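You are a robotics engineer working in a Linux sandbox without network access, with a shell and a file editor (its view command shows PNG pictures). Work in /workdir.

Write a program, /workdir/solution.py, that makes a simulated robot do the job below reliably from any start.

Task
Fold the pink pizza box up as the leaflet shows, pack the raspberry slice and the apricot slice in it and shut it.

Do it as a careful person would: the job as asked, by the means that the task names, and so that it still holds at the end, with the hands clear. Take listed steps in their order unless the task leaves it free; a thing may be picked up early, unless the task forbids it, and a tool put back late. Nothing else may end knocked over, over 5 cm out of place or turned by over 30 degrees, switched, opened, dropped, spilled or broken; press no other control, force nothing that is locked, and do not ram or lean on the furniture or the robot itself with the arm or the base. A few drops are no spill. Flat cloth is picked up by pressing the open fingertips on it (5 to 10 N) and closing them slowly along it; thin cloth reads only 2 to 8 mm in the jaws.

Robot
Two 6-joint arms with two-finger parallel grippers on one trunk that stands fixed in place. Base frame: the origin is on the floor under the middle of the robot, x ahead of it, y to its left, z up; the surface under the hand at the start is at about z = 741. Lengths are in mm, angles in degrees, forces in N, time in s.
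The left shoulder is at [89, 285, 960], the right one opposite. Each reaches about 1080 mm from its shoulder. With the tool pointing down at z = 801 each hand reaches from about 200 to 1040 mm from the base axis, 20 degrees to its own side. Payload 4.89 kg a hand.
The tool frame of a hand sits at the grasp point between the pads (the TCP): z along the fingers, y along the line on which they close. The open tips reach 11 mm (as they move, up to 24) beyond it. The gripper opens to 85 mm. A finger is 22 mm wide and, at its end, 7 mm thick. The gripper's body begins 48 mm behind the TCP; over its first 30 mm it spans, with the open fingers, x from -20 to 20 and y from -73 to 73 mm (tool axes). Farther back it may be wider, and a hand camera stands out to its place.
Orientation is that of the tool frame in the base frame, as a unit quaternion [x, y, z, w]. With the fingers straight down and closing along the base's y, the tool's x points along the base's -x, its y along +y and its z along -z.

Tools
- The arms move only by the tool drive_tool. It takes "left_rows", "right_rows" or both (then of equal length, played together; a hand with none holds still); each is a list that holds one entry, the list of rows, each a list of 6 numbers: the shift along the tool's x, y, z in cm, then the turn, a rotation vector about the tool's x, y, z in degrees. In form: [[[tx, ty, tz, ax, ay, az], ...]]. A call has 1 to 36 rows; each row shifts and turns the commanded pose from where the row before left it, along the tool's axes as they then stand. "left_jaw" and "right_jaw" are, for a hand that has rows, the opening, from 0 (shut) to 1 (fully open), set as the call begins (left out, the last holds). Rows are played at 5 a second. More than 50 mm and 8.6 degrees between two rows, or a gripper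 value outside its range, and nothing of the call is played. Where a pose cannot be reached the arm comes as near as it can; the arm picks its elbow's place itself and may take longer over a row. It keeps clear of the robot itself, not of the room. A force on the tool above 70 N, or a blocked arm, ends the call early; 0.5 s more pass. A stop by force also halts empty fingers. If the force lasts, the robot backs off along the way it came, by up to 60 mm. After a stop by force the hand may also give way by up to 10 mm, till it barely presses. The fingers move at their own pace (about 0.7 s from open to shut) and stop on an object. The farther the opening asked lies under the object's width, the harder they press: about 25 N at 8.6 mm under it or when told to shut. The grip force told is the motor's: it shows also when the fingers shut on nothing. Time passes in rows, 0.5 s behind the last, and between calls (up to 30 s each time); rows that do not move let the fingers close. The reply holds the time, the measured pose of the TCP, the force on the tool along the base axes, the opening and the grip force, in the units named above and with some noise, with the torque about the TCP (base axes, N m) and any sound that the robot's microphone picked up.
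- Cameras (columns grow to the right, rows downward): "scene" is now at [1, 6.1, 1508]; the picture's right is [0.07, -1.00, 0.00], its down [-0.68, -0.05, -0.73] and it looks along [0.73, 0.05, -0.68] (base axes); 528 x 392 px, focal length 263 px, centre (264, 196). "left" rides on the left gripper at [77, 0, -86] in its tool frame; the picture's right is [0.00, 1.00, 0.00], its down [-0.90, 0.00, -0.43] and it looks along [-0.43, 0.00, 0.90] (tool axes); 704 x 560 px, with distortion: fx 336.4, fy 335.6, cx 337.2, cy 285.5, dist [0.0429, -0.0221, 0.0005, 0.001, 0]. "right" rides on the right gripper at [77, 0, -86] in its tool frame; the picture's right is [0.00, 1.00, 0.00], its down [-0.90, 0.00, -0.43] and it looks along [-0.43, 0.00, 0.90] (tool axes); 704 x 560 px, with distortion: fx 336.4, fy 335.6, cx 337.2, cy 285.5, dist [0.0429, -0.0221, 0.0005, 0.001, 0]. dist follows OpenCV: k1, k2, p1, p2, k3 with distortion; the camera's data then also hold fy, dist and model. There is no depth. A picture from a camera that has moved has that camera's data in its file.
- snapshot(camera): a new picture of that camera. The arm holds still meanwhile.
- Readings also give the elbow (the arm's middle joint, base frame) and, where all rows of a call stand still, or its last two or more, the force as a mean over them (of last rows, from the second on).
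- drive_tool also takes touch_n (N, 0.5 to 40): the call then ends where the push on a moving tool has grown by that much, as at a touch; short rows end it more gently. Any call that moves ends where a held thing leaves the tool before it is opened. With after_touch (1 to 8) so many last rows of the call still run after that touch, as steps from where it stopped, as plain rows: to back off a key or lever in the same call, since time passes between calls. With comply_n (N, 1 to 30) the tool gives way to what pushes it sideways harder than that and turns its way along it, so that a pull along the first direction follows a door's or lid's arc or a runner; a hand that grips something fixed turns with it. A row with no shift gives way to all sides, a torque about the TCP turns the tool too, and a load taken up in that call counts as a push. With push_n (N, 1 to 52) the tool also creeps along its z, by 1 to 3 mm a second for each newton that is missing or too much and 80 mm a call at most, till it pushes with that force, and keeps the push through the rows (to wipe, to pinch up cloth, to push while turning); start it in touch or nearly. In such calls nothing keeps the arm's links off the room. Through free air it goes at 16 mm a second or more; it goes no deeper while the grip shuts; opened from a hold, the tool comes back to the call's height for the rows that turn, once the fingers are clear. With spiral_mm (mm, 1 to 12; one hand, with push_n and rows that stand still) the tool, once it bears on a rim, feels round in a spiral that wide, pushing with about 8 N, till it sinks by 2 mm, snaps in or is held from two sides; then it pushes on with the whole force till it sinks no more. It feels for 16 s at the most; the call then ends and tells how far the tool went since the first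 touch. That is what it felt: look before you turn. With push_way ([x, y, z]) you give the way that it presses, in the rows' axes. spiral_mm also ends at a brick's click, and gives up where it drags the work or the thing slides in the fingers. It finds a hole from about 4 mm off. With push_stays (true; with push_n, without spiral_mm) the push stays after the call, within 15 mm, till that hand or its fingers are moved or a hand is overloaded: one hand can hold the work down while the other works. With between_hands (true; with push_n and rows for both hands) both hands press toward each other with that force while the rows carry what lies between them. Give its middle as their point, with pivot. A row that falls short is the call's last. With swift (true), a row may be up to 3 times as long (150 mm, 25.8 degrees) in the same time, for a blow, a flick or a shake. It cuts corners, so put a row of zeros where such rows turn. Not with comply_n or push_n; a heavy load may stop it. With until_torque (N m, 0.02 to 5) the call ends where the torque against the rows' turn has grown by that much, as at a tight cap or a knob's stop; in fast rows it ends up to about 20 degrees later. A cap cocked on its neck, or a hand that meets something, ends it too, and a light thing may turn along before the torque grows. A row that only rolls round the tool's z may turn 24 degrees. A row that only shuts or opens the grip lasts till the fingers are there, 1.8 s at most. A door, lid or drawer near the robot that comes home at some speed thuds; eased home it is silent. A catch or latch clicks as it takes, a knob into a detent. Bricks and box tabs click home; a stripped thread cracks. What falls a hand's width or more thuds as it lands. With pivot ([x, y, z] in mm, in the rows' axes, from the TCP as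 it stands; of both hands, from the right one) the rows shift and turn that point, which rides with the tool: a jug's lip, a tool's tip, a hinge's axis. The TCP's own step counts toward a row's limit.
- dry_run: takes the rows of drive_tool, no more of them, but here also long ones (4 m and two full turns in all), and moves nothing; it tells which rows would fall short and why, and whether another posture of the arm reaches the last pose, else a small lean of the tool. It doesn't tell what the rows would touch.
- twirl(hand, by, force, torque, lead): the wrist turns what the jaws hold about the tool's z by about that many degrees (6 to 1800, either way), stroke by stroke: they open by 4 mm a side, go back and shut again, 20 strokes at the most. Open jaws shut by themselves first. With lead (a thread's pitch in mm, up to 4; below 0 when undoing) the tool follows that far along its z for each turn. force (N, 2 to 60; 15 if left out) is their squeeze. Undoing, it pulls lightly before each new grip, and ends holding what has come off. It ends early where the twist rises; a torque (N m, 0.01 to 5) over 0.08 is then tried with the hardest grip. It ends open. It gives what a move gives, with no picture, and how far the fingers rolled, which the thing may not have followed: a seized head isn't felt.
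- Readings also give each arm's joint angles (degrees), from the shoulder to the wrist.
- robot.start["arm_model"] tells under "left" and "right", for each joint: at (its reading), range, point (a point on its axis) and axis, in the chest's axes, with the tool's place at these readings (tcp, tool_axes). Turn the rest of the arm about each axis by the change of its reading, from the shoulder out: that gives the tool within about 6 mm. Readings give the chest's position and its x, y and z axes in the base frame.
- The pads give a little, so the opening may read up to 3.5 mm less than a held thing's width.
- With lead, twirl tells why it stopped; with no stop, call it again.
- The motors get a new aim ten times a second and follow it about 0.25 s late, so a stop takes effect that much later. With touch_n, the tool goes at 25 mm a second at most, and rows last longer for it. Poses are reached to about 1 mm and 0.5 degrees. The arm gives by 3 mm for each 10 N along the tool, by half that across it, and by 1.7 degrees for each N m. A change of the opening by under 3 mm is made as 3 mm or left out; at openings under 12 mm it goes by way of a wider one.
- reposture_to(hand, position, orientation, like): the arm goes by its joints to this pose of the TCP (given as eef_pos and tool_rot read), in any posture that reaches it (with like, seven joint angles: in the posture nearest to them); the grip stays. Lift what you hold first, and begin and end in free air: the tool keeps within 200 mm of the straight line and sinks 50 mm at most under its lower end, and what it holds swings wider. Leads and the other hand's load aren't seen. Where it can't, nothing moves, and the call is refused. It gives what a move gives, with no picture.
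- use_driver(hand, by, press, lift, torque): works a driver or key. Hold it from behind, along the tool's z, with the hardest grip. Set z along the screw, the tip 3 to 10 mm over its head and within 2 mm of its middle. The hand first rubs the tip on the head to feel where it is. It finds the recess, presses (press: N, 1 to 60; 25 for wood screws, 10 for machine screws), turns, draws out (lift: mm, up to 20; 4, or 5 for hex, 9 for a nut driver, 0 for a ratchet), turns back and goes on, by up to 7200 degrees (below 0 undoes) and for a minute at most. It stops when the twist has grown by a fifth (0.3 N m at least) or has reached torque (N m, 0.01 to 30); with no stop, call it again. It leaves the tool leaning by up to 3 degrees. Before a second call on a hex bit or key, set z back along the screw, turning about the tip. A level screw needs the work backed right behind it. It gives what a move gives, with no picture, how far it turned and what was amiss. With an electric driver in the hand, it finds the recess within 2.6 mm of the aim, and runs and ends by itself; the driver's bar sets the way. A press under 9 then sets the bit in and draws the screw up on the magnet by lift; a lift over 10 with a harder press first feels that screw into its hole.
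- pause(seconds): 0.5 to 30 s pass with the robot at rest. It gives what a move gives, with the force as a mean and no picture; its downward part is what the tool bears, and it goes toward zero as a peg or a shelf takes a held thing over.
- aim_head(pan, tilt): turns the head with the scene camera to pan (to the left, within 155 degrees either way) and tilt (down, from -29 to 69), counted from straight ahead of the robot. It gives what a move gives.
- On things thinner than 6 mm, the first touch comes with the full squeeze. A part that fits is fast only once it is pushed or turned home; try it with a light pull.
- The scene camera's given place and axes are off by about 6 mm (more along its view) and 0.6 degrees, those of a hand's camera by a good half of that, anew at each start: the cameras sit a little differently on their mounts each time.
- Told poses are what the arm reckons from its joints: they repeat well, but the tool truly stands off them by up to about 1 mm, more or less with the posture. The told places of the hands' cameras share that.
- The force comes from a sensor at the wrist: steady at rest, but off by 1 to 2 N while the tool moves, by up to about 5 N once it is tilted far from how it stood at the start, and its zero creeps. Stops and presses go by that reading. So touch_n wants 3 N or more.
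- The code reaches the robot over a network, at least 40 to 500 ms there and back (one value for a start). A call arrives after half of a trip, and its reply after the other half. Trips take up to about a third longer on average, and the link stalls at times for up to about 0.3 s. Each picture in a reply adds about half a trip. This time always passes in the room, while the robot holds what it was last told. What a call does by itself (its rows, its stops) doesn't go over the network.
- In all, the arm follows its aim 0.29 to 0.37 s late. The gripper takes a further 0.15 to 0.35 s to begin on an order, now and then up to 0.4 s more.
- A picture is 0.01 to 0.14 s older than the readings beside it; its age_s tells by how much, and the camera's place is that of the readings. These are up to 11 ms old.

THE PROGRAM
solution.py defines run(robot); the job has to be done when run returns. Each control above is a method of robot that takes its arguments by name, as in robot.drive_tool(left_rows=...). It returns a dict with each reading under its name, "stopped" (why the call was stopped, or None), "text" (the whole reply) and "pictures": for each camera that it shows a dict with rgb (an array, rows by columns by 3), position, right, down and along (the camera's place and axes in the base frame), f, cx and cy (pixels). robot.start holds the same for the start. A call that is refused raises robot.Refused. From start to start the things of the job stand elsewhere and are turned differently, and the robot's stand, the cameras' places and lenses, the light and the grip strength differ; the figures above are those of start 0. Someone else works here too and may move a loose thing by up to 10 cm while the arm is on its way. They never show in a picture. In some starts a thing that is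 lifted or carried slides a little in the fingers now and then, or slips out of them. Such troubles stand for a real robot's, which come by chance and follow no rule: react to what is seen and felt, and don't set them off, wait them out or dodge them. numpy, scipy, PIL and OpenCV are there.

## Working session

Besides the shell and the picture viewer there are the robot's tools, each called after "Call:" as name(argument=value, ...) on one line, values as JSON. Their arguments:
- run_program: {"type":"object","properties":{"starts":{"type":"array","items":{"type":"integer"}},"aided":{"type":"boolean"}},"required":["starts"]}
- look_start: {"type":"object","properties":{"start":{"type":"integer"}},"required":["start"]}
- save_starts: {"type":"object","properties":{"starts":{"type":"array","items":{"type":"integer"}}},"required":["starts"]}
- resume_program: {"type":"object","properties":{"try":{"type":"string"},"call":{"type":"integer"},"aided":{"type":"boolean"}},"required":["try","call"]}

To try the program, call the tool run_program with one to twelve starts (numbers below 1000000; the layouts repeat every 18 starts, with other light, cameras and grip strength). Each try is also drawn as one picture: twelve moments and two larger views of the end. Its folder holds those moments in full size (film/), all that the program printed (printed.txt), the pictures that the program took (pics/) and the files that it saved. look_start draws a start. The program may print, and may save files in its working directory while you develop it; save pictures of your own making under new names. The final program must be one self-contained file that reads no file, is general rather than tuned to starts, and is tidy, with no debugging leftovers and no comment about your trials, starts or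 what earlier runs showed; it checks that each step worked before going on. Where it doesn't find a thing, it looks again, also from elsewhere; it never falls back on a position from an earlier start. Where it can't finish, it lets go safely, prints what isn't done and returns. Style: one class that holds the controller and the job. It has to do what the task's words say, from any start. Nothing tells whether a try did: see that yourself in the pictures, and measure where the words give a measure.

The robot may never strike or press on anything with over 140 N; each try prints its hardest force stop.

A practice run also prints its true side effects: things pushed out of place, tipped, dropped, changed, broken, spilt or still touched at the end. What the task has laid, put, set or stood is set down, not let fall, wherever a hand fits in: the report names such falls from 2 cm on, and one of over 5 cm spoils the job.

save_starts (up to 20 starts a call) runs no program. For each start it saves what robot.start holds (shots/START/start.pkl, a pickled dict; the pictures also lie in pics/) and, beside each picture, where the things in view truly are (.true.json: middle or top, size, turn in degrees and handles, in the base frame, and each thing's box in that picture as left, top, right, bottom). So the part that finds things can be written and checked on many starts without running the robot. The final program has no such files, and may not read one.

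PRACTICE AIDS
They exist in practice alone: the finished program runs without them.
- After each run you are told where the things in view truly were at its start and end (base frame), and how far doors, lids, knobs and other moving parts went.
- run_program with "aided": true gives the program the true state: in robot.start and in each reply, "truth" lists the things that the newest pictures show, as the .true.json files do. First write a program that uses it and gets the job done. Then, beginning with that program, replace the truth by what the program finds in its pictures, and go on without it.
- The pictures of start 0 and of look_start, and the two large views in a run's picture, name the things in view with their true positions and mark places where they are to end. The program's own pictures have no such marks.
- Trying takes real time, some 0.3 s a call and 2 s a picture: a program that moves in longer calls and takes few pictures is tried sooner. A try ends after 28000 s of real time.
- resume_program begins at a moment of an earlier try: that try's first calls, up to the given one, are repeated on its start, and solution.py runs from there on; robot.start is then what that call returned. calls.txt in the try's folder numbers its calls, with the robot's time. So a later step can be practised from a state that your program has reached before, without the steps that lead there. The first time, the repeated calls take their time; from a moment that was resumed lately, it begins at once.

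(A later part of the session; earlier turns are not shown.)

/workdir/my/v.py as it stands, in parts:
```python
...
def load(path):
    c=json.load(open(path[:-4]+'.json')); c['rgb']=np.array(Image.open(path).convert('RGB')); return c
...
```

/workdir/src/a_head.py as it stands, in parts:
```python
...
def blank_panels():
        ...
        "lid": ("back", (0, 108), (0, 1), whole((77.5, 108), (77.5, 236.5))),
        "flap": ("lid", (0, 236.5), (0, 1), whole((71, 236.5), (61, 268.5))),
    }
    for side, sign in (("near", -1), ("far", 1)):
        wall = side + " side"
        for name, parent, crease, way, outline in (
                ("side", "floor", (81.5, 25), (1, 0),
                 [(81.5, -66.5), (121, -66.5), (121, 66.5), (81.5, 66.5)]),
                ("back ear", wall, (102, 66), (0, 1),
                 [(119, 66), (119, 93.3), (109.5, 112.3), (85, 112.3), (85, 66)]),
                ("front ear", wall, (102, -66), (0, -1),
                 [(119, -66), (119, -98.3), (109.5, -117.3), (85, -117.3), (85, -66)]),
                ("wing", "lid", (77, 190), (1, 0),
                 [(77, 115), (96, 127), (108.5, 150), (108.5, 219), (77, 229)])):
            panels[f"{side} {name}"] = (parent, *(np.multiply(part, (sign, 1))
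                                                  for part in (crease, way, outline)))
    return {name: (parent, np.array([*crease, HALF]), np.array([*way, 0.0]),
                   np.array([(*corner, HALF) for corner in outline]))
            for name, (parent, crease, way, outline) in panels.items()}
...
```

```bash
cd /workdir && for r in 018_start1 020_start1 029_start1; do echo == $r; cat runs/$r/log.txt | sed "s/left /L/g; s/right /R/g; s/back ear/be/g; s/front ear/fe/g; s/'//g; s/\.0,/,/g; s/  */ /g" | cut -c1-230 | head -42; done
```

```text
== 018_start1
 T [[709, 170, 744.0], 4, 0] {Lbe: 84.7, Lfe: 76.6, Lside: 86.3, Rbe: 86.3, Rfe: 81.6, Rside: 86.2}
 T [[709, 170, 744.0], 4, 0] {Lbe: 84.7, Lfe: 76.6, Lside: 86.3, Rbe: 86.3, Rfe: 81.6, Rside: 86.2}
edge -2.1 F [ 0.8 -3.3 0. ] z 0.1 w 82.8
lift 197.4 Rtip [ 0. -75.7 63.7] err [ 0.1 -0.4 0.4] F [-0.1 0.7 0.8] w 82.0 0.0
 T [[710, 170, 744.0], 4, 0] {front wall: 1.7, inner wall: -0.8, Lbe: 84.7, Lfe: 76.6, Lside: 86.3, Rbe: 86.3, Rfe: 81.6, Rside: 86.2, wall top: -1.2}
edge -2.5 F [-1.2 -4.3 1.6] z 0.2 w 82.8
lift 211.6 Rtip [ 0.7 -76. 65.2] err [ 0.8 -1. 1.4] F [-1.2 -3.7 2.6] w 83.2 3.7
 T [[710, 171, 744.0], 4, 0] {front wall: 15.8, Lbe: 84.7, Lfe: 76.6, Lside: 83.7, Rbe: 86.3, Rfe: 81.6, Rside: 86.1}
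up 221.6 Rtip [ 0.2 -81.2 71.9] err [0.2 0.1 0.4] F [-0.5 -1.4 0.9] w 0.0 17.4
 T [[710, 171, 744.0], 4, 0] {front wall: 85.2, inner wall: 5.7, Lbe: 84.7, Lside: 81.5, Rbe: 86.3, Rside: 84.9, wall top: 6.9}
f60 225.6 Rtip [ 0.9 -45.7 67.8] err [0.9 0.3 1.7] F [-0.4 -2.4 2. ] w 0.0 16.6
 T [[710, 171, 744.0], 4, 0] {front wall: 91.4, inner wall: 12.5, Lbe: 84.7, Lfe: 96.7, Lside: 81.4, Rbe: 86.3, Rfe: 102, Rside: 84.2, wall top: 40.6}
f90 228.8 Rtip [ 0.8 -35.3 49.3] err [0.7 0.5 2.2] F [ 0.1 -1.3 3.5] w 0.0 17.0
 T [[710, 171, 744.0], 4, 0] {front wall: 91.4, inner wall: 12.4, Lbe: 84.7, Lfe: 101.3, Lside: 83.7, Rbe: 86.3, Rfe: 101.5, Rside: 84.1, wall top: 68.0}
f105 231.4 Rtip [ 1. -30.2 43.9] err [ 1. -0.2 3.6] F [-0.3 -2.1 5.5] w 0.0 17.2
 T [[710, 171, 744.0], 4, 0] {front wall: 91.4, inner wall: 19.6, Lbe: 84.7, Lfe: 101.6, Lside: 84.3, Rbe: 86.3, Rfe: 101.5, Rside: 84.3, wall top: 69.3}
f120 234.2 Rtip [ 1.4 -29. 39.2] err [1.3 0.1 6.8] F [-0.9 -2.6 10.7] w 0.0 16.9
 T [[710, 171, 744.0], 4, 0] {front wall: 91.2, inner wall: 34.8, Lbe: 84.7, Lfe: 100.3, Lside: 85, Rbe: 86.3, Rfe: 100.2, Rside: 85, wall top: 66.4}
f140 236.9 Rtip [ 1. -31.5 25.7] err [0.9 1.1 3.5] F [-0.2 1.5 5. ] w 0.0 16.8
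 T [[710, 171, 744.0], 4, 0] {front wall: 90.6, inner wall: 40.1, Lbe: 84.7, Lside: 89.1, Rbe: 86.3, Rside: 89.1, wall top: 90.0}
f160 239.5 Rtip [ 0.5 -37.5 17.7] err [0.5 2.6 3.8] F [1.2 4. 5.3] w 0.0 16.9
 T [[710, 171, 744.0], 4, 0] {front wall: 89.5, inner wall: 52.5, Lbe: 84.7, Lside: 90.3, Rbe: 86.3, Rside: 90.3, wall top: 98.0}
f170 242.3 Rtip [ 0.2 -40.4 16.2] err [0.2 4.6 5. ] F [-0.2 8. 6.3] w 0.0 16.7
 T [[710, 171, 744.0], 4, 0] {front wall: 88.3, inner wall: 58.4, Lbe: 84.7, Lside: 90.3, Rbe: 86.3, Rside: 90.3, wall top: 97.9}
f180 245.0 Rtip [ 0.3 -41.5 16.2] err [0.2 8.7 6.8] F [ 1.3 18.8 8.8] w 0.0 17.3
 T [[710, 170, 744.0], 4, 0] {front wall: 88.3, inner wall: 59.5, Lbe: 84.7, Lside: 90.3, Rbe: 86.3, Rside: 90.3, wall top: 97.2}
f188 247.7 Rtip [ -0. -43.2 16.3] err [-0.2 11.5 8.7] F [-0.9 25.9 11.6] w 0.0 17.6
 T [[710, 168, 744.0], 4, 0] {front wall: 88.3, inner wall: 60.9, Lbe: 84.7, Lside: 90.3, Rbe: 86.3, Rside: 90.3, wall top: 96.3}
off 251.2 Rtip [ 0.1 -34.5 70.6] err [0.2 0.5 0.6] F [-0.2 0. 0.8] w 0.0 21.6
 T [[710, 167, 744.0], 4, 0] {front wall: 52.6, inner wall: 33.7, Lbe: 84.7, Lside: 90.2, Rbe: 86.3, Rside: 90.3, wall top: 56.6}
== 020_start1
 T [[710, 170, 744.0], 4, 0] {front wall: 52.6, inner wall: 50.1, Lbe: 84.7, Lfe: 86.9, Lside: 90, Rbe: 86.3, Rfe: 87, Rside: 90.1, wall top: 56.7}
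 T [[710, 170, 744.0], 4, 0] {front wall: 52.6, inner wall: 50.1, Lbe: 84.7, Lfe: 86.9, Lside: 90, Rbe: 86.3, Rfe: 87, Rside: 90.1, wall top: 56.7}
up 311.3 Rtip [ 0.4 -30.2 42.5] err [ 0.4 -2.5 0.4] F [-1.1 -9.1 1. ] w 85.5 0.7
b10 314.4 Rtip [ 0.2 -48. 27.8] err [ 0.2 -0. 0.9] F [ 1.2 -1.3 2.6] w 43.2 0.9
 T [[710, 174, 744.0], 5, 0] {front wall: 86, inner wall: 50.1, Lbe: 84.7, Lfe: 89.2, Lside: 89.6, Rbe: 86.3, Rfe: 89.2, Rside: 89.5, wall top: 58.7}
b30 317.3 Rtip [ 0.1 -51.8 20.2] err [ 0.2 -1.9 1.6] F [-0.9 -5.8 5.9] w 38.5 3.9
 T [[710, 173, 744.0], 5, 0] {front wall: 90.6, inner wall: 55.3, Lbe: 84.7, Lfe: 90, Lside: 89.6, Rbe: 86.3, Rfe: 90, Rside: 89.5, wall top: 66.2}
b48 320.1 Rtip [ 0.2 -54.9 14.9] err [ 0.3 -1.7 2.5] F [-1.1 -6.3 6.3] w 30.5 3.9
 T [[710, 173, 744.0], 5, 0] {front wall: 90.6, inner wall: 64.6, Lbe: 84.7, Lfe: 90, Lside: 89.6, Rbe: 86.3, Rfe: 90, Rside: 89.5, wall top: 74.8}
b62 322.7 Rtip [ 0.3 -58.5 11.8] err [ 0.3 -1.9 2.6] F [-0.5 -8. 6.8] w 22.5 5.9
 T [[710, 173, 744.0], 5, 0] {front wall: 90.6, inner wall: 73.8, Lbe: 84.7, Lfe: 90, Lside: 89.6, Rbe: 86.3, Rfe: 90, Rside: 89.5, wall top: 81.8}
shut 325.7 Rtip [ 0.3 -61.8 11.9] err [ 0.2 -1.8 0.3] F [ 0.5 -7.6 2.1] w 17.2 23.0
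 T [[710, 173, 744.0], 5, 0] {front wall: 90, inner wall: 89.3, Lbe: 84.7, Lfe: 89.6, Lside: 89.6, Rbe: 86.3, Rfe: 89.6, Rside: 89.5, wall top: 76.5}
dz2 328.4 Rtip [ 0.4 -62.9 11.7] err [ 0.4 -2. -1.8] F [ 1.6 -7. -1.6] w 14.5 16.0
 T [[710, 173, 744.0], 5, 0] {front wall: 90, inner wall: 99, Lbe: 84.7, Lfe: 89.6, Lside: 89.6, Rbe: 86.3, Rfe: 89.6, Rside: 89.5, wall top: 71.5}
dz4 331.1 Rtip [ 0.2 -65.4 12.7] err [ 0.2 -2.9 -2.8] F [ 1.4 -8. -3.2] w 9.2 22.2
 T [[710, 174, 745.0], 5, 0] {front wall: 90.3, inner wall: 109.7, Lbe: 84.7, Lfe: 89.7, Lside: 89.6, Rbe: 86.3, Rfe: 89.7, Rside: 89.5, wall top: 70.5}
dz6 334.0 Rtip [ -0.1 -66.1 14.2] err [-0. -1. -3.3] F [ 1.5 -3.3 -4.1] w 9.2 22.4
 T [[710, 173, 746.0], 4, 1] {back wall: 1, front wall: 89.9, inner wall: 109.5, Lbe: 84.7, Lfe: 89.5, Lside: 89.6, Rbe: 86.3, Rfe: 89.5, Rside: 89.5, wall top: 70.6}
dz8 336.8 Rtip [ 0.3 -65.4 15.7] err [ 0.4 -0.3 -3.8] F [ 2. -0.5 -5.3] w 9.5 22.3
 T [[710, 173, 747.0], 4, 2] {back wall: 1.7, front wall: 89.9, inner wall: 109.6, Lbe: 84.7, Lfe: 89.5, Lside: 89.5, Rbe: 86.3, Rfe: 89.5, Rside: 89.5, wall top: 70.5}
dz4 339.6 Rtip [ 0.1 -65.7 13.6] err [ 0.1 -0.8 -1.9] F [ 1.3 -4.4 -3.1] w 9.2 22.2
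 T [[710, 173, 745.0], 4, 1] {back wall: 0.7, front wall: 89.9, inner wall: 108.9, Lbe: 84.7, Lfe: 89.5, Lside: 89.5, Rbe: 86.3, Rfe: 89.5, Rside: 89.5, wall top: 71.3}
dz0 342.4 Rtip [ 0.4 -65.8 12. ] err [ 0.4 -0.8 0.5] F [-3.3 -6.6 0.6] w 9.2 22.3
 T [[710, 173, 744.0], 4, 0] {front wall: 90.4, inner wall: 108.6, Lbe: 84.7, Lfe: 89.8, Lside: 89.6, Rbe: 86.3, Rfe: 89.8, Rside: 89.5, wall top: 71.6}
dz-2 345.1 Rtip [ 0.5 -65.8 11.9] err [ 0.5 -0.8 2.4] F [-1. -6.5 3.3] w 9.2 22.1
 T [[710, 173, 744.0], 4, 0] {front wall: 90.4, inner wall: 108.3, Lbe: 84.7, Lfe: 89.8, Lside: 89.6, Rbe: 86.3, Rfe: 89.8, Rside: 89.5, wall top: 71.9}
off 348.4 Rtip [ 0.8 -65.3 69.9] err [ 0.7 0.7 -0.2] F [-0.3 0.7 0.7] w 40.5 0.1
 T [[710, 173, 744.0], 4, 0] {front wall: 89.5, inner wall: 103.1, Lbe: 84.7, Lfe: 89.5, Lside: 89.6, Rbe: 86.3, Rfe: 89.5, Rside: 89.5, wall top: 75.5}
== 029_start1
 T [[709, 167, 744.0], 4, 0] {back wall: 90.6, Lbe: 90, Llid wing: 87.6, Lside: 89.5, lid: 70.5, lid flap: 47.2, Rbe: 90, Rlid wing: 89.0}
 T [[709, 167, 744.0], 4, 0] {back wall: 90.6, front wall: 89.2, Lbe: 90, Llid wing: 87.6, Lside: 89.5, lid: 70.5, lid flap: 47.2, Rbe: 90, Rlid wing: 89, Rside: 89.5, wall top: 85.1}
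lid 538.7 Ltip [ 0.3 32.5 47.5] err [ 0.3 0.5 -0.4] F [0.5 0.4 1.5] w 84.8 0.5
 T [[711, 164, 744.0], 4, 0] {back wall: 90.6, front wall: 89.2, Lbe: 90, Llid wing: 87.6, Lside: 89.5, lid: 71.3, lid flap: 47.2, Rlid wing: 89, Rside: 89.5, wall top: 85.1}
flap 543.5 Rtip [ 0.6 -81.3 52.4] err [ 0.4 -0.3 -0.6] F [-0.1 -2. 0.5] w 0.0 16.8
 T [[711, 165, 744.0], 4, 0] {back wall: 84.3, front wall: 89.2, inner wall: 93.8, Lbe: 89, Llid wing: 87.6, Lside: 89.5, lid: 76.7, lid flap: 62.3, Rlid wing: 89, Rside: 89.5, wall top: 85.1}
flap 547.8 Rtip [ 0.6 -66.4 45.5] err [ 0.5 -1.4 -1.5] F [-0. -3.3 0.5] w 0.0 17.1
 T [[711, 166, 744.0], 4, 0] {back wall: 84.2, front wall: 89.2, inner wall: 93.8, Lbe: 89, Llid wing: 87.5, Lside: 89.5, lid: 76.3, lid flap: 93.9, Rlid wing: 88.9, Rside: 89.5, wall top: 85.1}
lid 551.4 Ltip [-0.3 32.5 45.1] err [-0.3 1.9 0.7] F [0.5 1.7 2.6] w 86.5 1.7
 T [[712, 166, 744.0], 4, 0] {back wall: 86.2, front wall: 89.2, inner wall: 93.8, Lbe: 89.2, Llid wing: 87.5, Lside: 89.5, lid: 80.9, lid flap: 97.9, Rlid wing: 88.9, Rside: 89.5, wall top: 85.1}
back 554.4 Rtip [ 0.1 -71.8 47. ] err [0. 0.2 0. ] F [0. 0.6 0.5] w 0.0 19.0
 T [[712, 164, 744.0], 4, 0] {back wall: 85.3, front wall: 89.2, inner wall: 93.8, Lbe: 89.1, Llid wing: 87.5, Lside: 89.5, lid: 82.2, lid flap: 89.1, Rlid wing: 88.9, Rside: 89.5, wall top: 85.1}
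lid 558.0 Ltip [ 0.3 30.3 41.6] err [0.3 0.8 0.7] F [-1.5 1.6 3.4] w 86.5 0.7
 T [[714, 163, 744.0], 4, 0] {back wall: 85.9, front wall: 89.2, inner wall: 93.8, Lbe: 89.2, Lfe: 89.5, Llid wing: 87.1, Lside: 89.5, lid: 86.3, lid flap: 89.4, Rlid wing: 88.5, Rside: 89.5, wall top: 85.1}
 T [[714, 160, 744.0], 4, 0] {back wall: 86, front wall: 89.2, inner wall: 93.8, Lbe: 89.2, Lfe: 89.5, Llid wing: 87.1, Lside: 89.5, lid: 87.4, lid flap: 89.1, Rlid wing: 88.4, Rside: 89.5, wall top: 85.1}
lid 565.1 Ltip [-0.6 29.2 35.5] err [-0.6 0.7 0.2] F [-0.9 -0.3 1.7] w 85.2 0.8
 T [[715, 153, 744.0], 4, 0] {back wall: 86.8, front wall: 89.2, inner wall: 93.8, Lbe: 89.2, Lfe: 89.5, Llid wing: 87.1, Lside: 89.5, lid: 94.6, lid flap: 84.8, Rlid wing: 88.3, Rside: 89.5, wall top: 85.1}
lid 568.6 Ltip [ 0.1 29. 32. ] err [0.1 0.6 0.6] F [-1.6 0.4 2.4] w 85.5 1.5
 T [[716, 149, 744.0], 4, 0] {back wall: 87.1, front wall: 89.2, inner wall: 93.8, Lbe: 89.5, Lfe: 89.5, Llid wing: 87.2, Lside: 89.7, lid: 95.8, lid flap: 83.6, Rlid wing: 88.3, Rside: 89.7, wall top: 85.1}
off 574.3 Ltip [ -0.2 107.9 164. ] err [-0.2 -0. -1.1] F [ 0. -1.1 -0.5] w 84.8 0.1
 T [[716, 149, 744.0], 4, 0] {back wall: 87, front wall: 89.2, inner wall: 93.8, Lbe: 89.3, Lfe: 89.5, Llid wing: 87.2, Lside: 89.7, lid: 96, lid flap: 83.4, Rlid wing: 88.3, Rside: 89.7, wall top: 85.1}
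 T [[716, 149, 744.0], 4, 0] {back wall: 87, front wall: 89.2, inner wall: 93.8, Lbe: 89.3, Lfe: 89.5, Llid wing: 87.2, Lside: 89.7, lid: 96, lid flap: 83.4, Rlid wing: 88.3, Rside: 89.7, wall top: 85.1}
```

```bash
cd /workdir && sed -n '/def pinch/,$p' runs/019_start1/solution.py | head -20; cat runs/019_start1/log.txt | sed "s/left /L/g; s/right /R/g; s/back ear/be/g; s/front ear/fe/g; s/'//g; s/\.0,/,/g; s/  */ /g; s/[LR][bf]e: [0-9.]*,//g" | cut -c1-200 | head -22; ls runs/016_start1/pics | tail -12
```

```text
 T [[710, 168, 744.0], 4, 0] {front wall: 52.6, inner wall: 33.7,  Lside: 90.2,  Rside: 90.3, wall top: 56.6}
 T [[710, 168, 744.0], 4, 0] {front wall: 52.6, inner wall: 33.7,  Lside: 90.2,  Rside: 90.3, wall top: 56.6}
 T [[710, 168, 744.0], 4, 0] {front wall: 52.6, inner wall: 33.7,   Lside: 90.2,  Rside: 90.3, wall top: 56.6}
up 263.4 Rtip [ 0.3 -30. 43.1] err [ 0.3 -2.4 -0.1] F [-0.4 -6.5 -0.6] w 85.5 0.5
 T [[710, 169, 744.0], 4, 0] {front wall: 90.6, inner wall: 33.7,   Lside: 90.1,  Rside: 90.2, wall top: 56.6}
w52 265.9 Rtip [ 0.9 -44.7 37.6] err [ 0.8 -2.1 1.4] F [-0. -6.1 2. ] w 53.5 4.1
 T [[710, 169, 744.0], 4, 0] {front wall: 90.7, inner wall: 33.7,   Lside: 90.1,  Rside: 90.1, wall top: 56.6}
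b0 268.7 Rtip [ 0.7 -50.3 34.9] err [ 0.6 -0.9 0.5] F [ 1.4 -2.2 1.1] w 41.2 1.6
 T [[710, 170, 744.0], 4, 0] {front wall: 90.6, inner wall: 34,   Lside: 90.1,  Rside: 90.1, wall top: 57.5}
b15 271.4 Rtip [ 0.9 -51.3 31.3] err [ 0.9 -1.7 3.2] F [-0.3 -5. 5.1] w 39.2 3.2
 T [[710, 170, 744.0], 4, 0] {front wall: 90.6, inner wall: 35.1,   Lside: 90.1,  Rside: 90.1, wall top: 65.5}
b30 274.0 Rtip [ 1.3 -53.2 25.7] err [ 1.2 -2. 3.5] F [ 1.3 -4.8 5.7] w 34.5 3.3
 T [[710, 170, 744.0], 4, 0] {front wall: 90.6, inner wall: 39.5,   Lside: 90.1,  Rside: 90.1, wall top: 76.0}
b45 276.8 Rtip [ 1.2 -55.1 20.9] err [ 1.1 -1.6 3.5] F [-0.4 -6. 6. ] w 30.0 3.0
 T [[710, 170, 744.0], 4, 0] {front wall: 90.6, inner wall: 43.9,   Lside: 90.1,  Rside: 90.1, wall top: 85.8}
b60 280.1 Rtip [ 1.1 -58.2 16.6] err [ 1. -1.4 3.1] F [-0.2 -4.4 4.1] w 24.0 5.8
 T [[710, 170, 744.0], 4, 0] {front wall: 90.3, inner wall: 51.9,   Lside: 90.1,  Rside: 90.1, wall top: 94.1}
b72 283.2 Rtip [ 1.2 -60. 15.7] err [ 1. -0.6 4.1] F [-1.7 -3.6 5.5] w 20.5 11.6
 T [[710, 170, 744.0], 4, 0] {front wall: 90, inner wall: 57.7,   Lside: 90.1,  Rside: 90.1, wall top: 96.8}
b82 285.8 Rtip [ 1.1 -61.1 15.7] err [0.9 0.9 5.7] F [-0.2 0.2 9.7] w 19.2 25.3
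 T [[710, 170, 744.0], 4, 0] {front wall: 88.3, inner wall: 60.8,   Lside: 90,  Rside: 90.1, wall top: 96.3}
shut 288.7 Rtip [ 1.1 -61.5 15.7] err [0.9 4.1 6.8] F [ 0.5 7.6 10.1] w 18.8 24.3
089_scene.json
089_scene.png
091_scene.json
091_scene.png
094_scene.json
094_scene.png
096_scene.json
096_scene.png
104_scene.json
104_scene.png
105_right.json
105_right.png
```

```bash
cd /workdir && cat my/v.py my/tr.py; python3 -c "
import pickle
d=pickle.load(open('runs/031_start7/v001_scene.pkl','rb'))
for t in d['truth']: print({k:v for k,v in t.items() if k not in ('box','handles')} if 'now' not in t else t['name'])
"
```

```text
import json,numpy as np,cv2,sys,glob,os
from PIL import Image
from scipy.spatial.transform import Rotation as Rot
def load(path):
    c=json.load(open(path[:-4]+'.json')); c['rgb']=np.array(Image.open(path).convert('RGB')); return c
def project(c,P):
    P=np.asarray(P,float); d=P-np.array(c['position']); z=d@np.array(c['along']); x=d@np.array(c['right'])/z; y=d@np.array(c['down'])/z
    if 'dist' in c:
        k1,k2,p1,p2,k3=c['dist']; r=np.minimum(x*x+y*y,2.5); k=1+k1*r+k2*r*r+k3*r**3
        x,y=x*k+2*p1*x*y+p2*(r+2*x*x), y*k+p1*(r+2*y*y)+2*p2*x*y
    return np.stack([c['f']*x+c['cx'],c.get('fy',c['f'])*y+c['cy']],-1)
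def ortho(c,o,yaw,xr,yr,res=3):
    R=Rot.from_euler('z',yaw,degrees=True).as_matrix()
    X,Y=np.meshgrid(np.arange(xr[0],xr[1],1/res),np.arange(yr[0],yr[1],1/res),indexing='ij')
    P=np.stack([X,Y,0*X],-1)@R.T+o; uv=project(c,P).astype(np.float32)
    return cv2.remap(c['rgb'],uv[...,0],uv[...,1],cv2.INTER_CUBIC)
def sheet(paths,out,cols=3,w=528):
    ims=[Image.open(p).convert('RGB') for p in paths]; h=int(w*0.8)
    W=Image.new('RGB',(w*cols,h*((len(ims)+cols-1)//cols)))
    from PIL import ImageDraw
    for i,m in enumerate(ims):
        m=m.resize((w,int(w*m.height/m.width)),Image.LANCZOS); ImageDraw.Draw(m).text((3,3),os.path.basename(paths[i]),fill=(255,255,0)); W.paste(m,(w*(i%cols),h*(i//cols)))
    W.save(out)
import json,pickle,numpy as np
def truth(s):
    T={}
    for c in ('scene','left','right'):
        for t in json.load(open(f'/workdir/shots/{s}/pics/000_{c}.true.json'))['things']:
            T[t['name']]=t
    return T
if __name__=='__main__':
  names=set()
  for s in range(18):
    T=truth(s); names|=set(T)
    print(s,*[ (n[:6],T[n]['centre'],T[n]['size'],T[n]['yaw']) for n in ('pink pizza box','raspberry slice','apricot slice','pastry board') if n in T])
  print(names)
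  for s in (0,1,2,3,7):
    T=truth(s); b=T['pink pizza box']; a=T['pink pizza box back wall']['axis']; y=np.arctan2(a[1],a[0]); R=np.array([[np.cos(y),np.sin(y),0],[-np.sin(y),np.cos(y),0],[0,0,1]])
    print(s)
    for n,t in sorted(T.items()):
        if 'pivot' in t:
            f=lambda p:(R@(np.array(p)-b['centre'])).round(0)
            print(' ',n,f(t['centre']),f(t['pivot']),(R@t['axis']).round(1),[f(h) for h in t.get('handles',[])],t['shut_open'])
{'name': 'pink pizza box', 'centre': [823.0, 117.0, 742.0], 'size': [163.0, 138.0, 3.0], 'yaw': -6.0, 'tilt': 0, 'foot_top_z': [740.0, 743.0]}
{'name': 'raspberry slice', 'centre': [828.0, -67.0, 760.0], 'size': [110.0, 34.0, 17.0], 'yaw': 61.0, 'tilt': 9, 'foot_top_z': [743.0, 778.0]}
{'name': 'pink pizza box inside', 'top': [823.0, 119.0, 743.0], 'size': [136.0, 101.0], 'yaw': -6.0}
{'name': 'apricot slice', 'centre': [786.0, -211.0, 761.0], 'size': [110.0, 34.0, 17.0], 'yaw': -3.0, 'tilt': 0, 'foot_top_z': [752.0, 769.0]}
```

```bash
cd /workdir && sed -n '/^def run/,$p' runs/019_start1/solution.py | head -20; cat runs/019_start1/log.txt | sed "s/left /L/g; s/right /R/g; s/back ear/be/g; s/front ear/fe/g; s/'//g; s/\.0,/,/g; s/  */ /g; s/[LR][bf]e: [0-9.]*,//g" | cut -c1-200 | tail -n +22; head -5 runs/020_start1/calls.txt | cut -c1-200
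```

```text
def run(robot):
    s=X(robot); s.z=742.8; s.see(); h='right'
    def outer(y,z,t,w): return s.jaw(np.array([y,z])+w*np.array(cs(t)),t,w)
    s.mv(h,[((0,-60,100),tool(90)),((0,-80,100),tool(0,25,-90))],w=0)
    s.mv(h,[outer(-118,80,25,85)]*3+[outer(-118,25,25,85),outer(-100,16,25,85)],w=85,step=20); s.see('right')
    s.mv(h,[outer(-85,20,25,85),outer(-75,24,25,85)]+[outer(-66,25,25,85)]*3,step=5,tag='up'); s.see('right')
    s.mv(h,[outer(-66,25,25,52)]*4,w=52,tag='w52'); s.see('right')
    for b,t in ((0,25),(15,20),(30,15),(45,10),(60,5),(72,0),(82,0)):
        c,n=cs(b); A=np.array([-63+32*c+1.4*n,41.4-32*n+1.4*c]); w=(A[0]+67.5)/cs(t)[0]
        s.mv(h,[s.jaw(A,t,w)]*4,w=w,step=4,tag=f'b{b}'); s.see('right')
    s.mv(h,[((0,-66,9),tool())]*6,w=3,tag='shut'); s.see('right')
    s.mv(h,[((0,-66,9),tool())]*6,w=0,tag='shut'); s.see('right')
    s.mv(h,[((0,-66,12),tool(0,8,-90))]*6,tag='tilt',turn=3); s.see('right')
    s.mv(h,[((0,-66,9),tool())]*6,tag='back',turn=3); s.see('right')
    s.mv(h,[(0,-66,9)]*4+[(0,-66,70)],tool(),w=40,step=15,tag='off'); s.see('right')
shut 288.7 Rtip [ 1.1 -61.5 15.7] err [0.9 4.1 6.8] F [ 0.5 7.6 10.1] w 18.8 24.3
 T [[710, 170, 744.0], 4, 0] {front wall: 88.3, inner wall: 63.5,   Lside: 90,  Rside: 90.1, wall top: 94.5}
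shut 291.8 Rtip [ 1. -61.6 16. ] err [0.8 3.9 7.2] F [0.2 6.9 9.7] w 18.8 23.3
 T [[710, 170, 744.0], 4, 0] {front wall: 88.3, inner wall: 65.3,   Lside: 90,  Rside: 90.1, wall top: 93.2}
tilt 295.9 Rtip [ 1. -63.3 15.9] err [0.7 2.6 4.1] F [1.2 3.6 5. ] w 15.5 27.0
 T [[710, 170, 744.0], 4, 0] {front wall: 88.2, inner wall: 86.2,   Lside: 90,  Rside: 90.1, wall top: 80.0}
back 299.2 Rtip [ 0.7 -63.7 16.5] err [0.6 1.8 7.8] F [-0.9 1.5 12.5] w 15.2 27.1
 T [[710, 170, 744.0], 4, 0] {front wall: 88.3, inner wall: 88.5,   Lside: 90,  Rside: 90.1, wall top: 78.7}
off 302.7 Rtip [ 0.6 -65.9 70.8] err [0.6 0.1 0.8] F [-0.6 0.3 0.5] w 40.0 0.0
 T [[710, 170, 744.0], 4, 0] {front wall: 52.6, inner wall: 50.1,   Lside: 90,  Rside: 90.1, wall top: 56.7}
1 0.3 s snapshot
2 4.2 s drive_tool
3 7.3 s drive_tool
4 10.8 s drive_tool
5 12.3 s drive_tool
```

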